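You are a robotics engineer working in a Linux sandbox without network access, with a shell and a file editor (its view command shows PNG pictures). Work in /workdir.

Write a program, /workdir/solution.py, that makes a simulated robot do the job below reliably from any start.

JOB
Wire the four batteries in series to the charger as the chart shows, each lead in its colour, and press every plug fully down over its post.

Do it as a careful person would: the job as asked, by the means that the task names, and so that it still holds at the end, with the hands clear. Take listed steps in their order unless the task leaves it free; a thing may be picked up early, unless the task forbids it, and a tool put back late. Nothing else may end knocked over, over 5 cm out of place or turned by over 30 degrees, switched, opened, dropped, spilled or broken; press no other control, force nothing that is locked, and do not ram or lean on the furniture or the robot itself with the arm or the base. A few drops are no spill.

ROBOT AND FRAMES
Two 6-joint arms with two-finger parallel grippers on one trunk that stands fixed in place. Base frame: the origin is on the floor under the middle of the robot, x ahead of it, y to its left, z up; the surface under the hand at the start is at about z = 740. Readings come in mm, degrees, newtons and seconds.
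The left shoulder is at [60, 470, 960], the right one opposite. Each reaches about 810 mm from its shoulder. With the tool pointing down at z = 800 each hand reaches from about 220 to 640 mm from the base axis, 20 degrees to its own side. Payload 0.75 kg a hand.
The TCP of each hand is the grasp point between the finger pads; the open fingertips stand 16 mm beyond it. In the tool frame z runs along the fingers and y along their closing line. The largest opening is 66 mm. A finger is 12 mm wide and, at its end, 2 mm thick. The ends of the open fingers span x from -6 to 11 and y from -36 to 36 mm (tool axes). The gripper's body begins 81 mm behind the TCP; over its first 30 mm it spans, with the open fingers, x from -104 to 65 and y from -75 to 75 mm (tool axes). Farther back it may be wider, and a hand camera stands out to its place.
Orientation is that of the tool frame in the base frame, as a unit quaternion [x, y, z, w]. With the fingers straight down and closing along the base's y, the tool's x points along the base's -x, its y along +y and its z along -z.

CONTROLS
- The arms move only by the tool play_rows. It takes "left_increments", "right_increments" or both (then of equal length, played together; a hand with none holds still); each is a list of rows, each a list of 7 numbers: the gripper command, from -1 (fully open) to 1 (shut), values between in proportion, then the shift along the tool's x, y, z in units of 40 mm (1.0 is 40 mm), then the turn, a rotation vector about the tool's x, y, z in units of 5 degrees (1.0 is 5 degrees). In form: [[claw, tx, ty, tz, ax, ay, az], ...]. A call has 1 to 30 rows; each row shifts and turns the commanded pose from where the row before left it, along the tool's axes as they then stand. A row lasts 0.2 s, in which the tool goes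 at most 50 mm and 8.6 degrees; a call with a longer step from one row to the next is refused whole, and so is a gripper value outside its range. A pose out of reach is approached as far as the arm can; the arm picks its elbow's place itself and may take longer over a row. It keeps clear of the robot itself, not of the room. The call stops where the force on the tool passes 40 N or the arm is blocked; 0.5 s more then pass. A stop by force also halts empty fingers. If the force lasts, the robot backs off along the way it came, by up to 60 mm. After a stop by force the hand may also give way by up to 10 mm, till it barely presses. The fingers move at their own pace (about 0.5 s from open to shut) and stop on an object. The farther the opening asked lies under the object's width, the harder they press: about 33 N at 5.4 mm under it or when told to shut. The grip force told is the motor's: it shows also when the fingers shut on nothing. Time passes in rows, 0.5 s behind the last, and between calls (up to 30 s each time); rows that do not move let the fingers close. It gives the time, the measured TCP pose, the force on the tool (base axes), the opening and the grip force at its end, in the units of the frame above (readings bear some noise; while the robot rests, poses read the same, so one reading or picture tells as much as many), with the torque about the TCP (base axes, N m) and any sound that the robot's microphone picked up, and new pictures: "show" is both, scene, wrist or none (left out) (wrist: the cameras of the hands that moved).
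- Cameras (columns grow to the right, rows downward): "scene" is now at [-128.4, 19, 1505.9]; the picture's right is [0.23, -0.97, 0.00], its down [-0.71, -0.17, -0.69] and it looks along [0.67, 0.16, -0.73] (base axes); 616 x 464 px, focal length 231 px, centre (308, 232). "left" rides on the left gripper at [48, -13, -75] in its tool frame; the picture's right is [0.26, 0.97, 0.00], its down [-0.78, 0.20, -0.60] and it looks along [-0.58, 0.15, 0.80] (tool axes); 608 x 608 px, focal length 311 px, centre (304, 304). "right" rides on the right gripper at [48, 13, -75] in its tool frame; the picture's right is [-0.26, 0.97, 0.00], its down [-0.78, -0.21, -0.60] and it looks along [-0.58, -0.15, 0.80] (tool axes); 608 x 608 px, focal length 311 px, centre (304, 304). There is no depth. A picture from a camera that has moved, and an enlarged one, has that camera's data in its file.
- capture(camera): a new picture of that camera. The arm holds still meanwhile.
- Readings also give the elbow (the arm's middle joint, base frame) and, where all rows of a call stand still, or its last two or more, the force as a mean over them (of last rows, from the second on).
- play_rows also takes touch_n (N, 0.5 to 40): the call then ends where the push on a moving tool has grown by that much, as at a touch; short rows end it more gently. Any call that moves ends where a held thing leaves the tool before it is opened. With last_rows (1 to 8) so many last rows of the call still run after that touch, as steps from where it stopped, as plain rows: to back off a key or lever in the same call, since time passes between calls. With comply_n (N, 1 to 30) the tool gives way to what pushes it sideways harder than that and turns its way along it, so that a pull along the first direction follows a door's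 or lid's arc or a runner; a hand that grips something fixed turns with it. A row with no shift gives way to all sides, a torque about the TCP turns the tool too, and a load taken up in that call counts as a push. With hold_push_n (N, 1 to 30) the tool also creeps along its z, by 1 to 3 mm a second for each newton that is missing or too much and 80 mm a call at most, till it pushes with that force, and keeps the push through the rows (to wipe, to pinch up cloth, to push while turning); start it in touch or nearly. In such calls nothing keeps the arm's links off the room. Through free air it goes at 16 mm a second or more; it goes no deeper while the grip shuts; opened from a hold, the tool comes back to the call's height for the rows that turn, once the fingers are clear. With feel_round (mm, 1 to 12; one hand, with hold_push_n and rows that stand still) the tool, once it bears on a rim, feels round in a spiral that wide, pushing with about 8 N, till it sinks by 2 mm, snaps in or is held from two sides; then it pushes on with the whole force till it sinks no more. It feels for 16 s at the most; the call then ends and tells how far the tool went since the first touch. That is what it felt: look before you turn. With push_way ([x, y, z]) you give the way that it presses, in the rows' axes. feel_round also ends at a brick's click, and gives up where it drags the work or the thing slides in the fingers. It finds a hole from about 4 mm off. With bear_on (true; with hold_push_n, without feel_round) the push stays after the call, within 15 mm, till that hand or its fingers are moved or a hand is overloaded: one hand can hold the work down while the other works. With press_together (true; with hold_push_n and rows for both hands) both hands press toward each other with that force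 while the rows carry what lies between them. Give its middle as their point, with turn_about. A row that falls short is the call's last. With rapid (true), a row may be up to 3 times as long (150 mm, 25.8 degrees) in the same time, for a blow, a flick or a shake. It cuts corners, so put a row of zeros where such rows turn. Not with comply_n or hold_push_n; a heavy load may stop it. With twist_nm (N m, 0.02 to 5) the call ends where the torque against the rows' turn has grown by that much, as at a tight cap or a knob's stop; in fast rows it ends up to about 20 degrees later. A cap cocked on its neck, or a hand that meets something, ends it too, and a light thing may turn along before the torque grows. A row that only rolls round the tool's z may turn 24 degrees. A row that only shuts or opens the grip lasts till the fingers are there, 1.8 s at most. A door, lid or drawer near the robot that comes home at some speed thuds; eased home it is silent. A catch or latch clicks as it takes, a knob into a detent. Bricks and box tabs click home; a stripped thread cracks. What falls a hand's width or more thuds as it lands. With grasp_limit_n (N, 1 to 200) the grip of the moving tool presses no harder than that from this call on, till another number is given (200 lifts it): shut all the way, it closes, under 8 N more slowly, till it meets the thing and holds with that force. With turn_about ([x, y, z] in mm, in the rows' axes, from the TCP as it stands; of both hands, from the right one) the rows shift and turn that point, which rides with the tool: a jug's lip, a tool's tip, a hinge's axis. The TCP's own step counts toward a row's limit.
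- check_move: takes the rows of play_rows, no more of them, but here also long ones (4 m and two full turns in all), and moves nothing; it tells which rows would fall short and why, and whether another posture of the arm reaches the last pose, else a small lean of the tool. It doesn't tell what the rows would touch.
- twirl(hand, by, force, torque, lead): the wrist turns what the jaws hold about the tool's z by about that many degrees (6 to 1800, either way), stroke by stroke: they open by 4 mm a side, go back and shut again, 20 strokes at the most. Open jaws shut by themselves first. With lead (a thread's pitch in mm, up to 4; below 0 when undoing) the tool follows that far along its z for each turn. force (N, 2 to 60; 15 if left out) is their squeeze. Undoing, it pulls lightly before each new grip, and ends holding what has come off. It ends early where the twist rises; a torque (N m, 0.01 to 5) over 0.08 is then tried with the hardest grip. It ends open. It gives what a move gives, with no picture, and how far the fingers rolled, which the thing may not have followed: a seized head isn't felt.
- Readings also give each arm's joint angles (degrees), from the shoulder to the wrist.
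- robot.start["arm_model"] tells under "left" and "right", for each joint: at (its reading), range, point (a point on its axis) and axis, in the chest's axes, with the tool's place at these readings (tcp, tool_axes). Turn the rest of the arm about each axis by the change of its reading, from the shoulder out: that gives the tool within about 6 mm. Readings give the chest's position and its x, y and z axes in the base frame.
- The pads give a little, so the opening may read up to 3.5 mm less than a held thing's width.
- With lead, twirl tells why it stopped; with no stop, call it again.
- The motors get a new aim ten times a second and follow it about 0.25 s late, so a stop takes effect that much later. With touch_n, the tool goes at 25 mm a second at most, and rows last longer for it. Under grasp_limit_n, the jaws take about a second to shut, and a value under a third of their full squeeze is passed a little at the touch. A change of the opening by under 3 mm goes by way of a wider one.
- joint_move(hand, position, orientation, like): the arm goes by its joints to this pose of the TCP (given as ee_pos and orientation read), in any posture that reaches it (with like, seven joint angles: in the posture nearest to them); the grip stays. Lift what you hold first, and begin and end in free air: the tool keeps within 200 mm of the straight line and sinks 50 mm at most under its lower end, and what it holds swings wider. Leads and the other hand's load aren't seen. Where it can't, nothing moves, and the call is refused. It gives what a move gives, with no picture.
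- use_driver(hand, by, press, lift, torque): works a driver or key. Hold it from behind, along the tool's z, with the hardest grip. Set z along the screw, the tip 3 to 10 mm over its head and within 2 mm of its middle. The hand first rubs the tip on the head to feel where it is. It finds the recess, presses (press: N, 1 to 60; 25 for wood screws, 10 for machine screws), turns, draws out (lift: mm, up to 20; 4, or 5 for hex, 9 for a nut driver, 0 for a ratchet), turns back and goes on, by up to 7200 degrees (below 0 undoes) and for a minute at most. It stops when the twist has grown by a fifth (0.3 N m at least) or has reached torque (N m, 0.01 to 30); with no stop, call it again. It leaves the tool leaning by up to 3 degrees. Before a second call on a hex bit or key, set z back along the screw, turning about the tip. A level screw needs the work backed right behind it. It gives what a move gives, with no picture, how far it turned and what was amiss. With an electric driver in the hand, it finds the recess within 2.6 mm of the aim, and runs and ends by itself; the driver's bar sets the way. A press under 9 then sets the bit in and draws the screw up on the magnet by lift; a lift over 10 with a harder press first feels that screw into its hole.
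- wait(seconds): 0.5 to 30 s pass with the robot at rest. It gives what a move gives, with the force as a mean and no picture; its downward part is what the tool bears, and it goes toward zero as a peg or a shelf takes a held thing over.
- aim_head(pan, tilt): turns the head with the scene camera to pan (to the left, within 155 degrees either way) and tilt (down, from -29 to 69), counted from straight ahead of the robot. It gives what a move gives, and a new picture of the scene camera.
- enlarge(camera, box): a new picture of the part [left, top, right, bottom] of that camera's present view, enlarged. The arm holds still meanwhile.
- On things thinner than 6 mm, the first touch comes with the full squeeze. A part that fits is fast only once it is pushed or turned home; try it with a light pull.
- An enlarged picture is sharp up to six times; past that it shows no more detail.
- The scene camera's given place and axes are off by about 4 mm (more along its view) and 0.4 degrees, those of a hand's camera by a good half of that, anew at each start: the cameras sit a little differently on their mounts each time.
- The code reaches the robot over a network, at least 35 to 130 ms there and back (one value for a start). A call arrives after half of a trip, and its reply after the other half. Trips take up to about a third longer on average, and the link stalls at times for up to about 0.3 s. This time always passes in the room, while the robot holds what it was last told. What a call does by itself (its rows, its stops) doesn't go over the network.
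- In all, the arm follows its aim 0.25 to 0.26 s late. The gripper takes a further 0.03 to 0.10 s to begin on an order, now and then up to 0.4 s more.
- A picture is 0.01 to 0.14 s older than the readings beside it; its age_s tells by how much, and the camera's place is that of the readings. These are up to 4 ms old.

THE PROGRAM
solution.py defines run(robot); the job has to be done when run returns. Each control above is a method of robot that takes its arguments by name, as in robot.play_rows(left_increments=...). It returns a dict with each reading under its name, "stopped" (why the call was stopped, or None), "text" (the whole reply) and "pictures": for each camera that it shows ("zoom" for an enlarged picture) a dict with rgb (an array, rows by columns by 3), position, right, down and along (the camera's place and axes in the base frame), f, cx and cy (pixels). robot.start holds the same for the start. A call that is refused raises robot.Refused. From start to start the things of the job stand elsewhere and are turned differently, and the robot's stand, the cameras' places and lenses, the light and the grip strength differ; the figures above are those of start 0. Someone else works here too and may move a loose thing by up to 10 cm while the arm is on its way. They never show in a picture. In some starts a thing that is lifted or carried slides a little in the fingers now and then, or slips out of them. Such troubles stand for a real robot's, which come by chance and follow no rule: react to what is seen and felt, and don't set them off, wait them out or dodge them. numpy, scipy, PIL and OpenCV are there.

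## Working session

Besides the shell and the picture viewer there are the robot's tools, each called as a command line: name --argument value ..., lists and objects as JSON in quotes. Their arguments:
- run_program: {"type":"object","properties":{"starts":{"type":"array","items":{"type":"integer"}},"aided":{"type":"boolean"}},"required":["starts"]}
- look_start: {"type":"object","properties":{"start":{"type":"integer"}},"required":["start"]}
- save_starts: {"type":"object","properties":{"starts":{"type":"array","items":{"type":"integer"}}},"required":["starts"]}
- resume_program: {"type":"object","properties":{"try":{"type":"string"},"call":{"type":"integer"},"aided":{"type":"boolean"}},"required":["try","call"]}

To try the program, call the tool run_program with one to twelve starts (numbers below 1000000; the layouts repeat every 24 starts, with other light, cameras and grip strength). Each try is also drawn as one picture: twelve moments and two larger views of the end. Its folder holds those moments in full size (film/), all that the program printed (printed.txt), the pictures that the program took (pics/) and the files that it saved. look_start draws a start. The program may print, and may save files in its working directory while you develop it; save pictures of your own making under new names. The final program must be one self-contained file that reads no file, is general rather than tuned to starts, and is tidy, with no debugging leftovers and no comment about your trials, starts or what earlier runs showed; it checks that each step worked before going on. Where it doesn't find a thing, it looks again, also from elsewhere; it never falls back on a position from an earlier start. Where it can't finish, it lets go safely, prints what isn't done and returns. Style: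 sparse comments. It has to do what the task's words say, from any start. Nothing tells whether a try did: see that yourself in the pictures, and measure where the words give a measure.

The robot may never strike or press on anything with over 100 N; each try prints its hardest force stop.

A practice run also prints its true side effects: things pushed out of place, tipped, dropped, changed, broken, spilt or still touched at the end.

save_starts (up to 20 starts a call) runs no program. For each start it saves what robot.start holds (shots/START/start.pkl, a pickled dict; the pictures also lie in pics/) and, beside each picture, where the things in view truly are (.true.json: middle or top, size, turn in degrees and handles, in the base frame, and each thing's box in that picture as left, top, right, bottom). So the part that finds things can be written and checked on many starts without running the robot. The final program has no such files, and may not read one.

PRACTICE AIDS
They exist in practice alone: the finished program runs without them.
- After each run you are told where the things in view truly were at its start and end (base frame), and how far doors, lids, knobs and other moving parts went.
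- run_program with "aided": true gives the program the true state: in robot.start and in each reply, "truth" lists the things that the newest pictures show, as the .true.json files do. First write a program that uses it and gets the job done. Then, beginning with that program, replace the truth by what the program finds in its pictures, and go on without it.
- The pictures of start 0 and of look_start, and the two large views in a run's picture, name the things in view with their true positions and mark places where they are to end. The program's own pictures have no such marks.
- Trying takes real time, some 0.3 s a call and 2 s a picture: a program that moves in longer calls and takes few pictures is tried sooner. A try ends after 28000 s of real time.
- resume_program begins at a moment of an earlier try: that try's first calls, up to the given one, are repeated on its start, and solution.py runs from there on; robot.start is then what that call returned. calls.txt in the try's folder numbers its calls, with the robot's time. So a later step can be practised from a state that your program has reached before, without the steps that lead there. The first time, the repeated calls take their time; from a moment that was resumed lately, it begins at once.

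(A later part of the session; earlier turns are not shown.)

run_program --starts '[48,71,25,40,42]'

```text
start 48: the program ran to its end; ended at 777 s after 383 calls; force stops 0; side effects: none; picture: runs/048_start48/film.png
truly, at the start (base frame, mm): red lead middle [422.0, 259.0, 746.0]; red plug middle [407.0, 364.0, 755.0], turned -85.0 degrees; red plug middle [426.0, 154.0, 755.0], turned 95.0 degrees; yellow lead middle [364.0, 142.0, 746.0]; yellow plug middle [381.0, 246.0, 755.0], turned -97.0 degrees; yellow plug middle [354.0, 37.0, 755.0], turned 82.0 degrees; yellow lead middle [409.0, -6.0, 746.0]; yellow plug middle [405.0, 99.0, 755.0], turned -90.0 degrees; yellow plug middle [405.0, -112.0, 755.0], turned 88.0 degrees; yellow lead middle [362.0, -153.0, 746.0]; yellow plug middle [402.0, -55.0, 755.0], turned -110.0 degrees; yellow plug middle [333.0, -254.0, 755.0], turned 70.0 degrees; black lead middle [372.0, -203.0, 746.0]; black plug middle [327.0, -107.0, 755.0], turned -67.0 degrees; black plug middle [408.0, -302.0, 755.0], turned 113.0 degrees
truly, at the end (base frame, mm): red lead middle [519.0, 174.0, 841.0]; red plug middle [551.0, 225.0, 850.0], turned 176.0 degrees; red plug middle [592.0, 133.0, 850.0], turned 178.0 degrees; yellow lead middle [536.0, -20.0, 866.0]; yellow plug middle [513.0, 33.0, 850.0], turned -95.0 degrees; yellow plug middle [594.0, -55.0, 850.0], turned 140.0 degrees; yellow lead middle [518.0, -135.0, 855.0]; yellow plug middle [593.0, -152.0, 850.0], turned 174.0 degrees; yellow plug middle [513.0, -62.0, 850.0], turned -92.0 degrees; yellow lead middle [505.0, 74.0, 840.0]; yellow plug middle [592.0, 38.0, 850.0], turned 177.0 degrees; yellow plug middle [509.0, 132.0,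 850.0], turned -169.0 degrees; black lead middle [529.0, -206.0, 822.0]; black plug middle [551.0, -243.0, 850.0], turned 150.0 degrees; black plug middle [514.0, -157.0, 850.0], turned -79.0 degrees
All plugs are down on their posts.

start 71: the program ran to its end; ended at 868 s after 437 calls; force stops 0; side effects: none; picture: runs/048_start71/film.png
truly, at the start (base frame, mm): red lead middle [440.0, 292.0, 746.0]; red plug middle [454.0, 397.0, 755.0], turned -100.0 degrees; red plug middle [416.0, 190.0, 755.0], turned 80.0 degrees; yellow lead middle [423.0, 225.0, 746.0]; yellow plug middle [484.0, 311.0, 755.0], turned -123.0 degrees; yellow plug middle [369.0, 134.0, 755.0], turned 57.0 degrees; yellow lead middle [441.0, 25.0, 746.0]; yellow plug middle [445.0, 131.0, 755.0], turned -95.0 degrees; yellow plug middle [428.0, -80.0, 755.0], turned 86.0 degrees; yellow lead middle [428.0, -257.0, 746.0]; yellow plug middle [379.0, -164.0, 755.0], turned -60.0 degrees; yellow plug middle [487.0, -345.0, 755.0], turned 121.0 degrees; black lead middle [373.0, -208.0, 746.0]; black plug middle [385.0, -104.0, 755.0], turned -99.0 degrees; black plug middle [352.0, -312.0, 755.0], turned 81.0 degrees
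truly, at the end (base frame, mm): red lead middle [519.0, 182.0, 842.0]; red plug middle [551.0, 225.0, 850.0], turned 178.0 degrees; red plug middle [593.0, 134.0, 850.0], turned 163.0 degrees; yellow lead middle [505.0, 77.0, 842.0]; yellow plug middle [509.0, 132.0, 850.0], turned -175.0 degrees; yellow plug middle [593.0, 39.0, 850.0], turned 166.0 degrees; yellow lead middle [541.0, -23.0, 845.0]; yellow plug middle [512.0, 33.0, 850.0], turned -98.0 degrees; yellow plug middle [593.0, -57.0, 850.0], turned 167.0 degrees; yellow lead middle [540.0, -115.0, 843.0]; yellow plug middle [512.0, -62.0, 850.0], turned -103.0 degrees; yellow plug middle [593.0, -151.0, 850.0], turned 165.0 degrees; black lead middle [528.0, -233.0, 839.0]; black plug middle [550.0, -245.0, 850.0], turned 178.0 degrees; black plug middle [515.0, -156.0, 850.0], turned -62.0 degrees
Starting the step anew: the plug slipped out of the fingers
All plugs are down on their posts.

start 25: the program ran to its end; ended at 754 s after 367 calls; force stops 0; side effects: none; picture: runs/048_start25/film.png
truly, at the start (base frame, mm): red lead middle [451.0, 249.0, 746.0]; red plug middle [486.0, 348.0, 755.0], turned -112.0 degrees; red plug middle [406.0, 153.0, 755.0], turned 68.0 degrees; yellow lead middle [335.0, 137.0, 746.0]; yellow plug middle [357.0, 240.0, 755.0], turned -100.0 degrees; yellow plug middle [320.0, 33.0, 755.0], turned 80.0 degrees; yellow lead middle [433.0, -6.0, 746.0]; yellow plug middle [425.0, 99.0, 755.0], turned -88.0 degrees; yellow plug middle [433.0, -112.0, 755.0], turned 92.0 degrees; yellow lead middle [358.0, -104.0, 746.0]; yellow plug middle [382.0, -1.0, 755.0], turned -100.0 degrees; yellow plug middle [343.0, -208.0, 755.0], turned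 80.0 degrees; black lead middle [405.0, -289.0, 746.0]; black plug middle [414.0, -184.0, 755.0], turned -97.0 degrees; black plug middle [387.0, -393.0, 755.0], turned 83.0 degrees
truly, at the end (base frame, mm): red lead middle [518.0, 172.0, 843.0]; red plug middle [550.0, 225.0, 850.0], turned 180.0 degrees; red plug middle [592.0, 132.0, 850.0], turned -179.0 degrees; yellow lead middle [509.0, 78.0, 839.0]; yellow plug middle [593.0, 40.0, 850.0], turned 152.0 degrees; yellow plug middle [509.0, 132.0, 850.0], turned -167.0 degrees; yellow lead middle [520.0, -32.0, 841.0]; yellow plug middle [594.0, -61.0, 850.0], turned -129.0 degrees; yellow plug middle [509.0, 37.0, 850.0], turned -171.0 degrees; yellow lead middle [540.0, -131.0, 846.0]; yellow plug middle [593.0, -155.0, 850.0], turned -142.0 degrees; yellow plug middle [512.0, -62.0, 850.0], turned -103.0 degrees; black lead middle [522.0, -203.0, 819.0]; black plug middle [552.0, -242.0, 850.0], turned 138.0 degrees; black plug middle [513.0, -157.0, 850.0], turned -92.0 degrees
Starting the step anew: the left arm cannot go that way
All plugs are down on their posts.

start 40: the program ran to its end; ended at 757 s after 397 calls; force stops 0; side effects: none; picture: runs/048_start40/film.png
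truly, at the start (base frame, mm): red lead middle [379.0, 275.0, 746.0]; red plug middle [367.0, 380.0, 755.0], turned -86.0 degrees; red plug middle [381.0, 169.0, 755.0], turned 94.0 degrees; yellow lead middle [337.0, 164.0, 746.0]; yellow plug middle [347.0, 269.0, 755.0], turned -93.0 degrees; yellow plug middle [335.0, 58.0, 755.0], turned 87.0 degrees; yellow lead middle [446.0, -25.0, 746.0]; yellow plug middle [436.0, 80.0, 755.0], turned -87.0 degrees; yellow plug middle [448.0, -131.0, 755.0], turned 93.0 degrees; yellow lead middle [356.0, -194.0, 746.0]; yellow plug middle [361.0, -88.0, 755.0], turned -90.0 degrees; yellow plug middle [360.0, -299.0, 755.0], turned 90.0 degrees; black lead middle [455.0, -301.0, 746.0]; black plug middle [455.0, -195.0, 755.0], turned -92.0 degrees; black plug middle [446.0, -406.0, 755.0], turned 88.0 degrees
truly, at the end (base frame, mm): red lead middle [519.0, 173.0, 847.0]; red plug middle [550.0, 225.0, 850.0], turned 178.0 degrees; red plug middle [592.0, 133.0, 850.0], turned -178.0 degrees; yellow lead middle [507.0, 71.0, 847.0]; yellow plug middle [593.0, 37.0, 850.0], turned -166.0 degrees; yellow plug middle [508.0, 132.0, 850.0], turned -173.0 degrees; yellow lead middle [535.0, -36.0, 849.0]; yellow plug middle [512.0, 33.0, 850.0], turned -107.0 degrees; yellow plug middle [593.0, -59.0, 850.0], turned -150.0 degrees; yellow lead middle [538.0, -138.0, 849.0]; yellow plug middle [594.0, -156.0, 850.0], turned -133.0 degrees; yellow plug middle [512.0, -62.0, 850.0], turned -102.0 degrees; black lead middle [540.0, -215.0, 842.0]; black plug middle [552.0, -243.0, 851.0], turned 139.0 degrees; black plug middle [515.0, -156.0, 850.0], turned -69.0 degrees
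All plugs are down on their posts.

start 42: the program ran to its end; ended at 977 s after 455 calls; force stops 0; side effects: none; picture: runs/048_start42/film.png
truly, at the start (base frame, mm): red lead middle [482.0, 289.0, 746.0]; red plug middle [513.0, 390.0, 755.0], turned -110.0 degrees; red plug middle [441.0, 191.0, 755.0], turned 70.0 degrees; yellow lead middle [368.0, 133.0, 746.0]; yellow plug middle [394.0, 236.0, 755.0], turned -102.0 degrees; yellow plug middle [350.0, 29.0, 755.0], turned 78.0 degrees; yellow lead middle [411.0, 21.0, 746.0]; yellow plug middle [389.0, 124.0, 755.0], turned -80.0 degrees; yellow plug middle [425.0, -84.0, 755.0], turned 100.0 degrees; yellow lead middle [361.0, -234.0, 746.0]; yellow plug middle [354.0, -129.0, 755.0], turned -83.0 degrees; yellow plug middle [379.0, -339.0, 755.0], turned 97.0 degrees; black lead middle [415.0, -311.0, 746.0]; black plug middle [403.0, -206.0, 755.0], turned -86.0 degrees; black plug middle [418.0, -417.0, 755.0], turned 94.0 degrees
truly, at the end (base frame, mm): red lead middle [521.0, 176.0, 841.0]; red plug middle [551.0, 226.0, 850.0], turned 167.0 degrees; red plug middle [592.0, 132.0, 850.0], turned -176.0 degrees; yellow lead middle [513.0, 68.0, 855.0]; yellow plug middle [593.0, 36.0, 850.0], turned -157.0 degrees; yellow plug middle [509.0, 132.0, 850.0], turned -172.0 degrees; yellow lead middle [513.0, -38.0, 856.0]; yellow plug middle [593.0, -57.0, 850.0], turned -178.0 degrees; yellow plug middle [510.0, 35.0, 850.0], turned -135.0 degrees; yellow lead middle [516.0, -143.0, 848.0]; yellow plug middle [512.0, -62.0, 850.0], turned -104.0 degrees; yellow plug middle [593.0, -154.0, 850.0], turned -163.0 degrees; black lead middle [531.0, -204.0, 820.0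]; black plug middle [551.0, -242.0, 850.0], turned 149.0 degrees; black plug middle [515.0, -157.0, 850.0], turned -71.0 degrees
Starting the step anew: the yellow plug cannot go onto 3 + the way it is held
Starting the step anew: the yellow plug cannot go onto 3 + the way it is held
Starting the step anew: the yellow plug cannot go onto 3 + the way it is held
Starting the step anew: the yellow plug cannot go onto 3 + the way it is held
All plugs are down on their posts.
```

```bash
cd /workdir && ls && wc -l vis.py dev.py model.py see.py kin.py arm.py plan.py job.py solution.py && cat mk.sh lg.sh
```

```text
a.txt
arm.py
arm_v1.py
arm_v2.py
arm_v4.py
arm_v5.py
b.txt
ba.pkl
ba.py
ba2.py
ba3.pkl
ba3.py
base.py
d1.txt
d2.txt
dbg.py
dev.py
dry.txt
ed.py
exp.py
exp2.py
exp3.py
expA.py
expB.py
expC.py
expD.py
expE.py
expF.py
expG.py
expH.py
expI.py
exp_042.py
job.py
job_v1.py
job_v2.py
job_v3.py
job_v4.py
job_v5.py
kin.py
last.py
lay.py
lg.sh
lib.py
lib2.py
log.txt
mk.sh
model.py
mont.py
ok_033.py
ok_034.py
ok_036.py
ok_038.py
ok_043.py
pics
pk.py
plan.py
plan_v1.py
plan_v2.py
plan_v3.py
plan_v4.py
plan_v5.py
probe.py
runs
see.py
see_v2.py
see_v3.py
see_v4.py
see_v5.py
shots
sm.sh
solution.py
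st.py
start0
survey.py
sv.py
t1.py
t10.py
t11.py
t12.py
t13.py
t14.py
t15.py
t16.py
t17.py
t18.py
t19.py
t2.py
t20.py
t21.py
t22.py
t23.py
t24.py
t25.py
t26.py
t27.py
t28.py
t3.py
t30.py
t31.py
t32.py
t33.py
t34.py
t35.py
t36.py
t37.py
t38.py
t39.py
t4.py
t5.py
t6.py
t7.py
t8.py
t9.py
u.py
vis.py
viz
   284 vis.py
    41 dev.py
    64 model.py
   280 see.py
    51 kin.py
   289 arm.py
   405 plan.py
   465 job.py
  1879 solution.py
  3758 total
cat vis.py dev.py model.py see.py kin.py arm.py plan.py job.py > solution.py
# lg.sh [run glob] : compact log of the last (or given) run
d=$(ls -d runs/${1:-*} | tail -1); grep -v 'CAL\|   rack' $d/log.txt | sed 's/  */ /g;s/\[ /[/g;s/ \]/]/g'
```

```bash
cd /workdir && cat job.py
```

```text
# ---------------------------------------------------------------- the job

MOST_STEPS = 30


class Job:
    def __init__(self, robot):
        self.robot = robot
        self.arms = [Arm(robot, 'left'), Arm(robot, 'right')]
        self.home = {}  # post -> the plug on it
        self.plugs = []
        self.shaken = 0
        self.head = self.levelled = self.rack = self.bench = self.planner = self.plan = None

    def undone(self):
        return [post for _, *posts in CHART for post in posts if not (post in self.home and self.home[post].firm)]

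    def next_link(self):
        """The colour and posts of the first lead that is not yet in place, and its plug that is, if any."""
        for colour, *posts in CHART:
            plugs = [self.home[post] for post in posts if post in self.home]
            if len(plugs) < 2:
                return colour, posts, plugs[0] if plugs else None

    # ------------------------------------------------------------ looking

    def overview(self):
        """The bench from the head, joined from three enlarged pictures."""
        head = self.head
        far, near = head.project(np.array([[660, 0, TABLE + 140], [250, 0, TABLE]]))
        top, bottom = int(far[1]), int(near[1])
        width = min(int(np.ceil((bottom - top) * head.w / head.h)), head.w // 3)
        lefts = (head.w - 3 * width) // 2 + width * np.arange(3)
        tiles = [self.robot.enlarge(camera='scene', box=[int(x), top, int(x + width), bottom])['pictures']['zoom']
                 for x in lefts]
        return View({**tiles[0], 'rgb': np.hstack([tile['rgb'] for tile in tiles])})

    def prepare(self):
        """Find the rack, and learn from it where the head's camera and the hands truly are."""
        for pan, tilt in ((0, 50), (0, 44), (10, 54), (-10, 54)):
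            self.head = View(self.robot.aim_head(pan=pan, tilt=tilt)['pictures']['scene'])
            view = self.overview()
            seen = find_rack(view)
            if seen is not None:
                break
        else:
            raise Retry('the batteries are not in sight')
        self.rack = turned(heading(seen[:3, 0]), view.on_plane(view.project(seen[:3, 3]), TABLE))
        self.levelled = self.rack @ inv(seen) @ view.T
        for arm in self.arms:
            arm.find_rack(arm.first_view, self.rack, 45)
        self.planner = Planner(self.arms, self.rack)
        return view

    def survey(self):
        """With the hands out of the way, see that no plug has risen from its post and where the others lie."""
        for arm in self.arms:
            arm.park()
        view = self.bench = self.overview() if self.planner else self.prepare()
        view.T = self.levelled
        heights = {post: standing_proud(view, plug) for post, plug in self.home.items()}
        self.home = {post: plug for post, plug in self.home.items() if heights[post] is not None}
        for post, plug in self.home.items():
            usual = max(np.median([heights[other] for other in self.home]), -1.5)
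            plug.firm &= heights[post] < usual + min(0.4 + 0.8 * plug.presses, 3.5)
            plug.mate = None
        open_ends = [self.home[a] if a in self.home else self.home[b] for _, a, b in CHART
                     if (a in self.home) != (b in self.home)]
        loose = []
        for colour in ('red', 'yellow', 'black'):
            missing = sum(post not in self.home for c, *posts in CHART if c == colour for post in posts)
            if missing:
                loose += loose_plugs(view, self.rack, colour, missing)
        for plug in loose:
            plug.lead = next((p.lead for p in self.plugs if p.colour == plug.colour and norm(p.at - plug.at) < 12), None)
        pair_up(view, loose + open_ends)
        self.plugs = list(self.home.values()) + loose
        self.planner.update(self.plugs)
        log('survey', *('%s%s%.2f/%.0f%s' % (p.colour[0], p.at[:2].round().astype(int), p.share, angle(p.pose[:3, 2], UP), '~%.1f' % p.link if p.mate else '?') for p in loose))
        for p in loose:  #dev
            if p.mate and p.mate.post: log('  FREE', p.mate.post, 'D %.0f az %.0f' % (norm((p.at - p.mate.at)[:2]), heading(p.at - p.mate.at)), desc(p.pose), 'top rel %.0f' % wrap(heading(p.pose[:3, 2]) - heading(p.at - p.anchor)), 'share %.2f link %.2f' % (p.share, p.link))

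    def search(self):
        """If the head does not see the plug that is needed next, look for it with the hands' cameras."""
        colour, _, anchor = self.next_link()
        for arm in self.arms:
            if anchor.mate if anchor else any(p.colour == colour and not p.post for p in self.plugs):
                return
            arm.travel(arm.lookout, look=True)
            view = arm.look()
            arm.find_rack(view, self.rack, 45)
            arm.park()
            found = [plug for plug in loose_plugs(view, self.rack, colour, 6)
                     if all(norm(plug.at - p.at) > 30 for p in self.plugs)][:1]
            log('  search', arm.side, *(desc(p.pose) for p in found))
            if anchor:
                pair_up(view, found + [anchor])
            self.plugs += found

    def inspect(self, arm, plug):
        """Look at a plug from above it, and settle which way it lies."""
        view = arm.look()
        if plug.post:
            return self.bearings(arm, view, plug.post, 45)
        scale = view.scale(plug.at)
        expected = view.project(plug.at)
        allowed = cv2.circle(np.zeros_like(view.hidden), tuple(map(int, expected)), int(45 * scale), 1, -1)
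        spots = blobs(view, plug.colour, 11 * scale, allowed)
        if not spots:
            raise Retry(f'the {plug.colour} plug is no longer where it was')
        spot = min(spots, key=lambda uv: norm(uv - expected))
        centre = view.eye + view.ray(spot) * norm(plug.at - view.eye)
        plug.sights = plug.sights[:1] + plug.sights[1:][-1:] + [(view, centre)]
        poses, share = fit_plug(*zip(*plug.sights), plug.colour, plug.anchor)
        log('  inspect %.2f' % share, desc(poses[-1]), 'off', poses[-1][:3, 3] - plug.at)
        if share < 0.35 or norm(poses[-1][:3, 3] - plug.at) > 28:
            raise Retry(f'the {plug.colour} plug is no longer where it was')
        plug.pose[:3, :3] = poses[-1][:3, :3]
        plug.pose[2, 3] = resting_height(plug.pose)
        arm.shift(plug.at - poses[-1][:3, 3])

    def bearings(self, arm, view, post, span):
        view.hidden |= view.mask(*(apply(p.pose, PLUG) for p in self.home.values()), grow=2)
        if not any(arm.find_rack(view, self.rack, s, (*POSTS[post], TOP)) for s in (span, 60)):
            raise Retry('the rack is not in sight')

    def see_held(self, arm, view, colour):
        """Follow the plug in the fingers, where it may have slid or turned."""
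        def fitted(expected, start, slack):
            (pose,), ((hits, n),) = fit([view], parts, [expected], slack, (12, 8, 5, 3, 2, 2), starts=[start], joined=True)
            return hits / (n + 1e-9), pose

        parts, last = plug_parts(colour), arm.hand @ arm.held
        share, seen = fitted(last, last, (2, 5))
        enough = np.clip(share + 0.2, 0.45, 0.62)
        if share < enough:
            far = share < 0.42
            turns = product(range(-60, 61, 20), (0, -40, 40)) if far else product(range(-30, 31, 15), (0,))
            poses = [arm.hand @ turned(0, back=a) @ arm.held @ turned(b) for a, b in turns]
            share, seen = max((fitted(T if far else last, align(view, parts, T, 40), (5, 15)) for T in poses),
                              key=lambda found: found[0] - gap(found[1], last)[1] / 800)
        held = inv(arm.hand) @ seen  #dev
        log('  held', held[:3, 3], held[:3, 2] * 57.3, '%.2f' % share, 'TURNED %.0f' % gap(held, arm.held)[1] if share >= enough and gap(held, arm.held)[1] > 15 else '')
        if share >= enough:
            arm.held = inv(arm.hand) @ seen
        view.hidden |= view.mask(*(apply(arm.hand @ arm.held, P) for P in (PLUG, BOOT)), grow=2)

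    def sight(self, plan, span=0):
        """The held plug in the frame of its seat, as the hand's camera sees the two."""
        arm = plan.arm
        view = arm.look()
        self.see_held(arm, view, plan.plug.colour)
        self.bearings(arm, view, plan.post, span)
        D = inv(frame(p=plan.goal[:3, 3])) @ arm.hand @ arm.held
        log('  foot', apply(D, (0, 0, -15)) + [0, 0, 15], 'lean', D[:2, 2] * 57.3, 'F', arm.force)
        return D

    # ------------------------------------------------------------ choosing

    def above(self, plug):
        """The loose leads that lie on this plug's lead."""
        return [p for p in self.plugs if p.mate and not p.post and not p.mate.post and p not in (plug, plug.mate)
                and lies_under(self.bench, plug, p)]

    def close_link(self, anchor, other):
        """Bring the free plug to the other post; failing that, stand it up or lay the whole lead anew."""
        planner = self.planner
        if anchor.mate:
            plan = planner.second(anchor.mate, other)
            if plan.cost > 11:
                stand = planner.stand(anchor.mate, other)
                log('  second %.1f stand %.1f' % (plan.cost, stand.cost))
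                if stand.cost < min(plan.cost + 2, 20):
                    return stand
            if plan.cost < 17:
                return plan
        return planner.first(anchor, anchor.post, other)

    def open_link(self, colour, posts):
        """Bring a lead's first plug to a post; failing that, lay that lead or one lying on it elsewhere."""
        planner = self.planner
        ends = [p for p in self.plugs if p.colour == colour and not p.post]
        free = [p for p in ends if p.mate and not self.above(p)]
        orders = [(a, b) for a, b in (posts, posts[::-1]) if POSTS[a][0] <= 0]
        # A plug whose mate is not seen goes first, for that may lie on the batteries.
        for group in ([p for p in ends if not p.mate], free):
            plans = [planner.first(p, *order) for p in group for order in orders]
            for plan in plans:
                if colour == 'yellow' and plan.plug.mate:  # leads are used up from the right, as the posts are
                    plan.cost += (plan.plug.at[1] + plan.plug.mate.at[1]) / 300
            plan = cheapest(plans)
            if plan.cost > 24:
                plan = cheapest(planner.aside(p, planner.post(posts[0]) * [0.72, 0.7, 1]) for p in group)
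            if plan.cost < np.inf:
                return plan
        return cheapest(planner.aside(p, (p.at + p.mate.at) / 2) for end in ends if end.mate for p in self.above(end))

    def untangle(self, wanted):
        """A plan to part two leads if a plug of the one is caught on the cable of the other, else the one wanted."""
        loose = [p for p in self.plugs if p.mate and not p.post and not p.mate.post]
        caught = [(a, b) for a, b in product(loose, loose) if b not in (a, a.mate) and from_cables(a.at, [b]) < 11.5]
        if not caught or self.shaken >= 3:
            return wanted
        plug, other = min(caught, key=lambda pair: from_cables(pair[0].at, pair[1:]))
        both = plug, plug.mate, other, other.mate
        spot = other.cable[norm((other.cable - plug.at)[:, :2]).argmin()]
        # The cable springs away as it comes free, so it is the one to hold if that would be off the table.
        ends = both[2:] if spot[0] < plug.at[0] - 4 and min(other.at[0], other.mate.at[0]) < EDGE + 70 else both[:1]
        on_top = [p for p in self.above(ends[0]) if p not in both]
        log('  CAUGHT', plug.colour, plug.at, other.colour, (spot - plug.at)[:2], len(on_top))
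        if on_top and wanted.plug not in both:
            return wanted
        plan = cheapest(self.planner.aside(p, (p.at + p.mate.at) / 2) for p in on_top or ends)
        plan.caught = not on_top
        return plan if plan.cost < np.inf else wanted

    def miswired(self):
        """The later plug of a link, if the cable from one of its posts turns out to end in a loose plug."""
        for colour, *posts in CHART:
            if all(post in self.home for post in posts):
                for plug, post in product((p for p in self.plugs if p.colour == colour and not p.post), posts):
                    if trace(self.bench, colour, self.home[post].pose, plug.pose)[1] > max(0.85, plug.link + 0.15):
                        return self.home[posts[1]]

    def choose(self):
        for plug in self.home.values():
            if not plug.firm:
                return self.planner.again(plug)
        colour, posts, anchor = self.next_link()
        stray = self.miswired()
        for _ in range(5):
            if stray:
                plan = self.planner.aside(stray, stray.at * [0.65, 1, 1])
            elif anchor:
                plan = self.close_link(anchor, posts[posts[0] == anchor.post])
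            else:
                plan = self.untangle(self.open_link(colour, posts))
            if plan.cost == np.inf:
                break
            if self.planner.passable(plan):
                return plan
            log('  IMPASSABLE', plan.arm.side, plan.post, '%.1f' % plan.cost)
            self.planner.failed.append(plan)
        raise Retry(f'no way to take a {colour} lead')

    # ------------------------------------------------------------ handling

    def approach(self):
        """Go above the next plug and look, till the look bears the plan out."""
        plan = self.choose()
        for _ in range(5):
            self.plan, arm, plug = plan, plan.arm, plan.plug
            log('PLAN', arm.side, plug.colour, desc(plug.pose), '->', plan.post or plan.goal[:3, 3], 'boot %.0f' % yaw(plan.goal), '' if plan.landing is None else 'lay %.0f' % heading(plan.landing - plan.goal[:3, 3]), 'cost %.1f' % plan.cost, 'grip az %.0f tilt %.0f' % (heading(-plan.grip[:3, 0]), np.degrees(np.arcsin(-plan.grip[2, 0]))), arm.joints(plug.pose @ plan.grip).round())
            for other in self.arms:
                if other is not arm:
                    other.park()
            arm.claw = OPEN_CLAW
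            arm.travel(arm.within_reach(hovering(plug.pose @ plan.grip, 70)), look=True)
            before = plug.pose.copy()
            self.inspect(arm, plug)
            if gap(before, plug.pose)[1] > 5:
                plan = self.choose()
            if plan.arm is arm and plan.plug is plug and gap(arm.hand, plug.pose @ plan.grip)[1] < 22:
                return plan
        raise Retry(f'no good view of the {plug.colour} plug')

    def pick(self, plan):
        arm, plug = plan.arm, plan.plug
        parts = plug_parts(plug.colour)
        clear = 0
        for height in (28, 0, 0, 0, 0):
            goal = hovering(plug.pose @ plan.grip, height)
            if arm.force[2] > 14 and gap(arm.hand, goal)[0] < 15:  # fingertips that rest on the table do not slide
                clear += 1.5
                arm.move(shifted(goal, UP * 10), step=5)
            arm.move(shifted(goal, UP * clear), step=10, look=True)
            view = arm.look()
            if plug.post:
                self.bearings(arm, view, plug.post, 20)
            else:
                (seen,), ((hits, n),) = fit([view], parts, [plug.pose], (6, 3), (14, 10, 8, 5, 3, 2, 2),
                                            starts=[align(view, parts, plug.pose, 25)], joined=True)
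                if hits < 0.35 * n:
                    raise Retry(f'lost sight of the {plug.colour} plug')
                arm.shift(plug.at - seen[:3, 3])
                plug.pose[:3, :3] = seen[:3, :3]
            miss = (inv(shifted(plug.pose @ plan.grip, UP * clear)) @ arm.hand)[:3, 3]
            log('  near', height, plug.post or '%.0f/%.0f' % (hits, n), desc(plug.pose), 'miss', miss, 'F', arm.force, 'CLEAR' if clear else '')
            if not height and norm(miss * [1, 0.5, 1]) < 3:
                break
        arm.grip(1)
        log('  width', arm.width)
        by_ends = abs(plan.grip[2, 1]) > 0.5
        if abs(arm.width - (29 if by_ends else 21)) > 4:
            raise Retry(f'the fingers missed the {plug.colour} plug')
        arm.held = inv(arm.hand) @ plug.pose
        axis = arm.held[:3, 2]
        arm.held[:3, :3] = swing(axis, axis * ([0, 1, 0] if by_ends else [1, 0, 1])) @ arm.held[:3, :3]
        arm.held[1, 3] = 0
        arm.trail, arm.free_lag = [arm.hand], arm.lag.copy()

    def lift(self, plan):
        arm, plug = plan.arm, plan.plug
        if plug.post:
            del self.home[plug.post]
            plug.post, plug.firm = None, False
            arm.move(shifted(arm.hand, UP * 8), step=2, push=-10)
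        arm.move(shifted(arm.hand, UP * 35), step=8, look=True)
        self.see_held(arm, arm.look(), plug.colour)

    def carry(self, plan):
        arm = plan.arm
        if plan.post:
            self.planner.adapt(plan)
        route = plan.route(arm.hand, arm.held)
        for _ in range(2 * plan.caught):
            arm.move(route.pop(0), step=10)
            arm.shake()
        arm.move(*route, step=22, look=bool(plan.post))

    def mount(self, plan):
        """Lower the held plug over the tip of its post."""
        arm = plan.arm

        def lower(height, aim, span=0):
            if arm.margin(plan.goal @ inv(arm.held)) < 0.5 or gap(arm.held, inv(plan.grip))[1] > 12:
                self.planner.adapt(plan)
            arm.move(shifted(plan.goal, (*aim, height)) @ inv(arm.held), step=6, look=True)
            return apply(self.sight(plan, span), (0, 0, -15)) - (*aim, -15)

        with suppress(Retry):  # from this high the rack may be out of view
            self.sight(plan, 45)
        for aim in [(0, 0)] * 3 + [(2.5, 0), (-2.5, 0), (0, 2.5), (0, -2.5)]:
            lower(31, aim, 25)
            lower(24, aim)
            if norm(lower(18.5, aim)[:2]) < 2.5:
                foot = lower(7, aim)
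                if foot[2] < 11.5 and norm(foot[:2]) < 6:
                    return
        raise Retry(f'the {plan.plug.colour} plug does not go onto {plan.post}')

    def insert(self, plan):
        """Push the held plug down its post as far as the fingers' friction allows."""
        arm, plug = plan.arm, plan.plug
        plug.pose, plug.post = turned(yaw(arm.hand @ arm.held), plan.goal[:3, 3]), plan.post
        plug.sights = []
        self.home[plan.post] = plug
        if plan.landing is not None:
            self.planner.laid[plan.post].append(heading(plan.landing - plug.at))
        arm.sink((plan.goal @ inv(arm.held))[:3, :3], arm.held[:3, 3], plug.at, (2, 4, 6, 8, 10), 1.0)
        arm.let_go(NARROW_CLAW)

    def see_posted(self, arm, plug):
        """The pose of a plug on its post, which may lean and stand proud."""
        view = arm.look()
        hidden = view.hidden.copy()
        self.bearings(arm, view, plug.post, 20)
        view.hidden = hidden
        seen = on_post(view, plug)
        if seen is None:
            del self.home[plug.post]
            raise Retry(f'the {plug.colour} plug did not stay on {plug.post}')
        return seen

    def press(self, arm, plug):
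        """Press on top of a plug with shut fingers, and see and feel that it is fully down."""
        R = arm.hand[:3, :3]
        tip = FINGER[0 if R[2, 0] > 0 else 2] * [1, 0, 1]
        top = plug.at + 15 * UP
        for force in (20, 26, 26):
            for height in (14, 22, 30, 38):
                arm.move(frame(R, top + height * UP - R @ tip), step=10)
                if apply(arm.hand, tip)[2] > top[2] + 8:
                    break
            arm.grip(1, look=True)
            if arm.width > 6:
                arm.let_go()
                continue
            seen = self.see_posted(arm, plug)
            aim = apply(seen, (0, 0, 17))
            if norm(seen[:3, 3] - plug.at) < 3.5:
                aim[:2] = top[:2]
            for _ in range(3):
                arm.move(frame(R, aim - R @ tip), step=4)
                if norm((apply(arm.hand, tip) - aim)[:2]) < 2.5:
                    break
            arm.sink(R, tip, top, (5, 12, force), -5)
            self.bearings(arm, arm.look(), plug.post, 20)
            felt = apply(arm.hand, tip) - top
            log('  press', felt, 'F', arm.force)
            plug.pose, plug.presses = turned(yaw(seen), plug.at), plug.presses + 1
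            plug.firm = -6 < felt[2] < 2.2 and norm(felt[:2]) < 9
            arm.move(arm.hand)
            if plug.firm:
                break
        arm.move(hovering(arm.hand, 30), step=15)
        if not plug.firm:
            raise Retry(f'the {plug.colour} plug does not go fully down on {plug.post}')
        self.planner.forgive()

    def step(self):
        for arm in self.arms:
            arm.trail = []
        if self.next_link():
            self.search()
        plan = self.plan = self.approach()
        arm, plug = plan.arm, plan.plug
        again = plug.post and not plug.firm
        if again and plug.presses not in (2, 3):  # one that pressing has not helped is put on afresh
            return self.press(arm, plug)
        self.shaken += plan.caught
        self.pick(plan)
        self.lift(plan)
        if not again:
            self.carry(plan)
        if plan.post:
            checkpoint('mount', self, plan)
            self.mount(plan)
            self.insert(plan)
            self.press(arm, plug)
        else:
            self.planner.stood += 1
            arm.move(shifted(plan.goal, UP * 8) @ inv(arm.held), step=8)
            arm.move(plan.goal @ inv(arm.held), step=4)
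            arm.let_go()
            arm.move(hovering(arm.hand, 40), step=10)

    def recover(self):
        """Put back what is held and get the hands clear, as far as each move allows."""
        plan = self.plan
        if plan:
            self.planner.failed.append(plan)
            if plan.post and plan.arm.trail and plan.post not in self.home:
                # The plug may have ended on the post; the next survey tells.
                self.home[plan.post] = Plug(plan.plug.colour, plan.goal, plan.post)
        for arm in self.arms:
            for action in (arm.put_back, arm.withdraw, arm.resume, arm.park):
                try:
                    action()
                except (Retry, self.robot.Refused) as trouble:
                    print('While getting clear:', trouble)


def run(robot):
    robot = Counting(robot)  #dev
    job = Job(robot)
    for _ in range(MOST_STEPS):
        job.plan = None
        if job.planner: checkpoint('step', job)
        if len(TROUBLES) > MOST_TROUBLES: break  #dev
        try:
            job.survey()
            if not job.undone():
                print('All plugs are down on their posts.')
                return
            checkpoint('plan', job)
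            job.step()
        except Exception as trouble:
            print('Starting the step anew:', trouble)
            note(trouble)  #dev
            job.recover()
    for arm in job.arms:
        arm.park()
    print('Not done: no plug is known to be fully down on', ', '.join(job.undone()))
```

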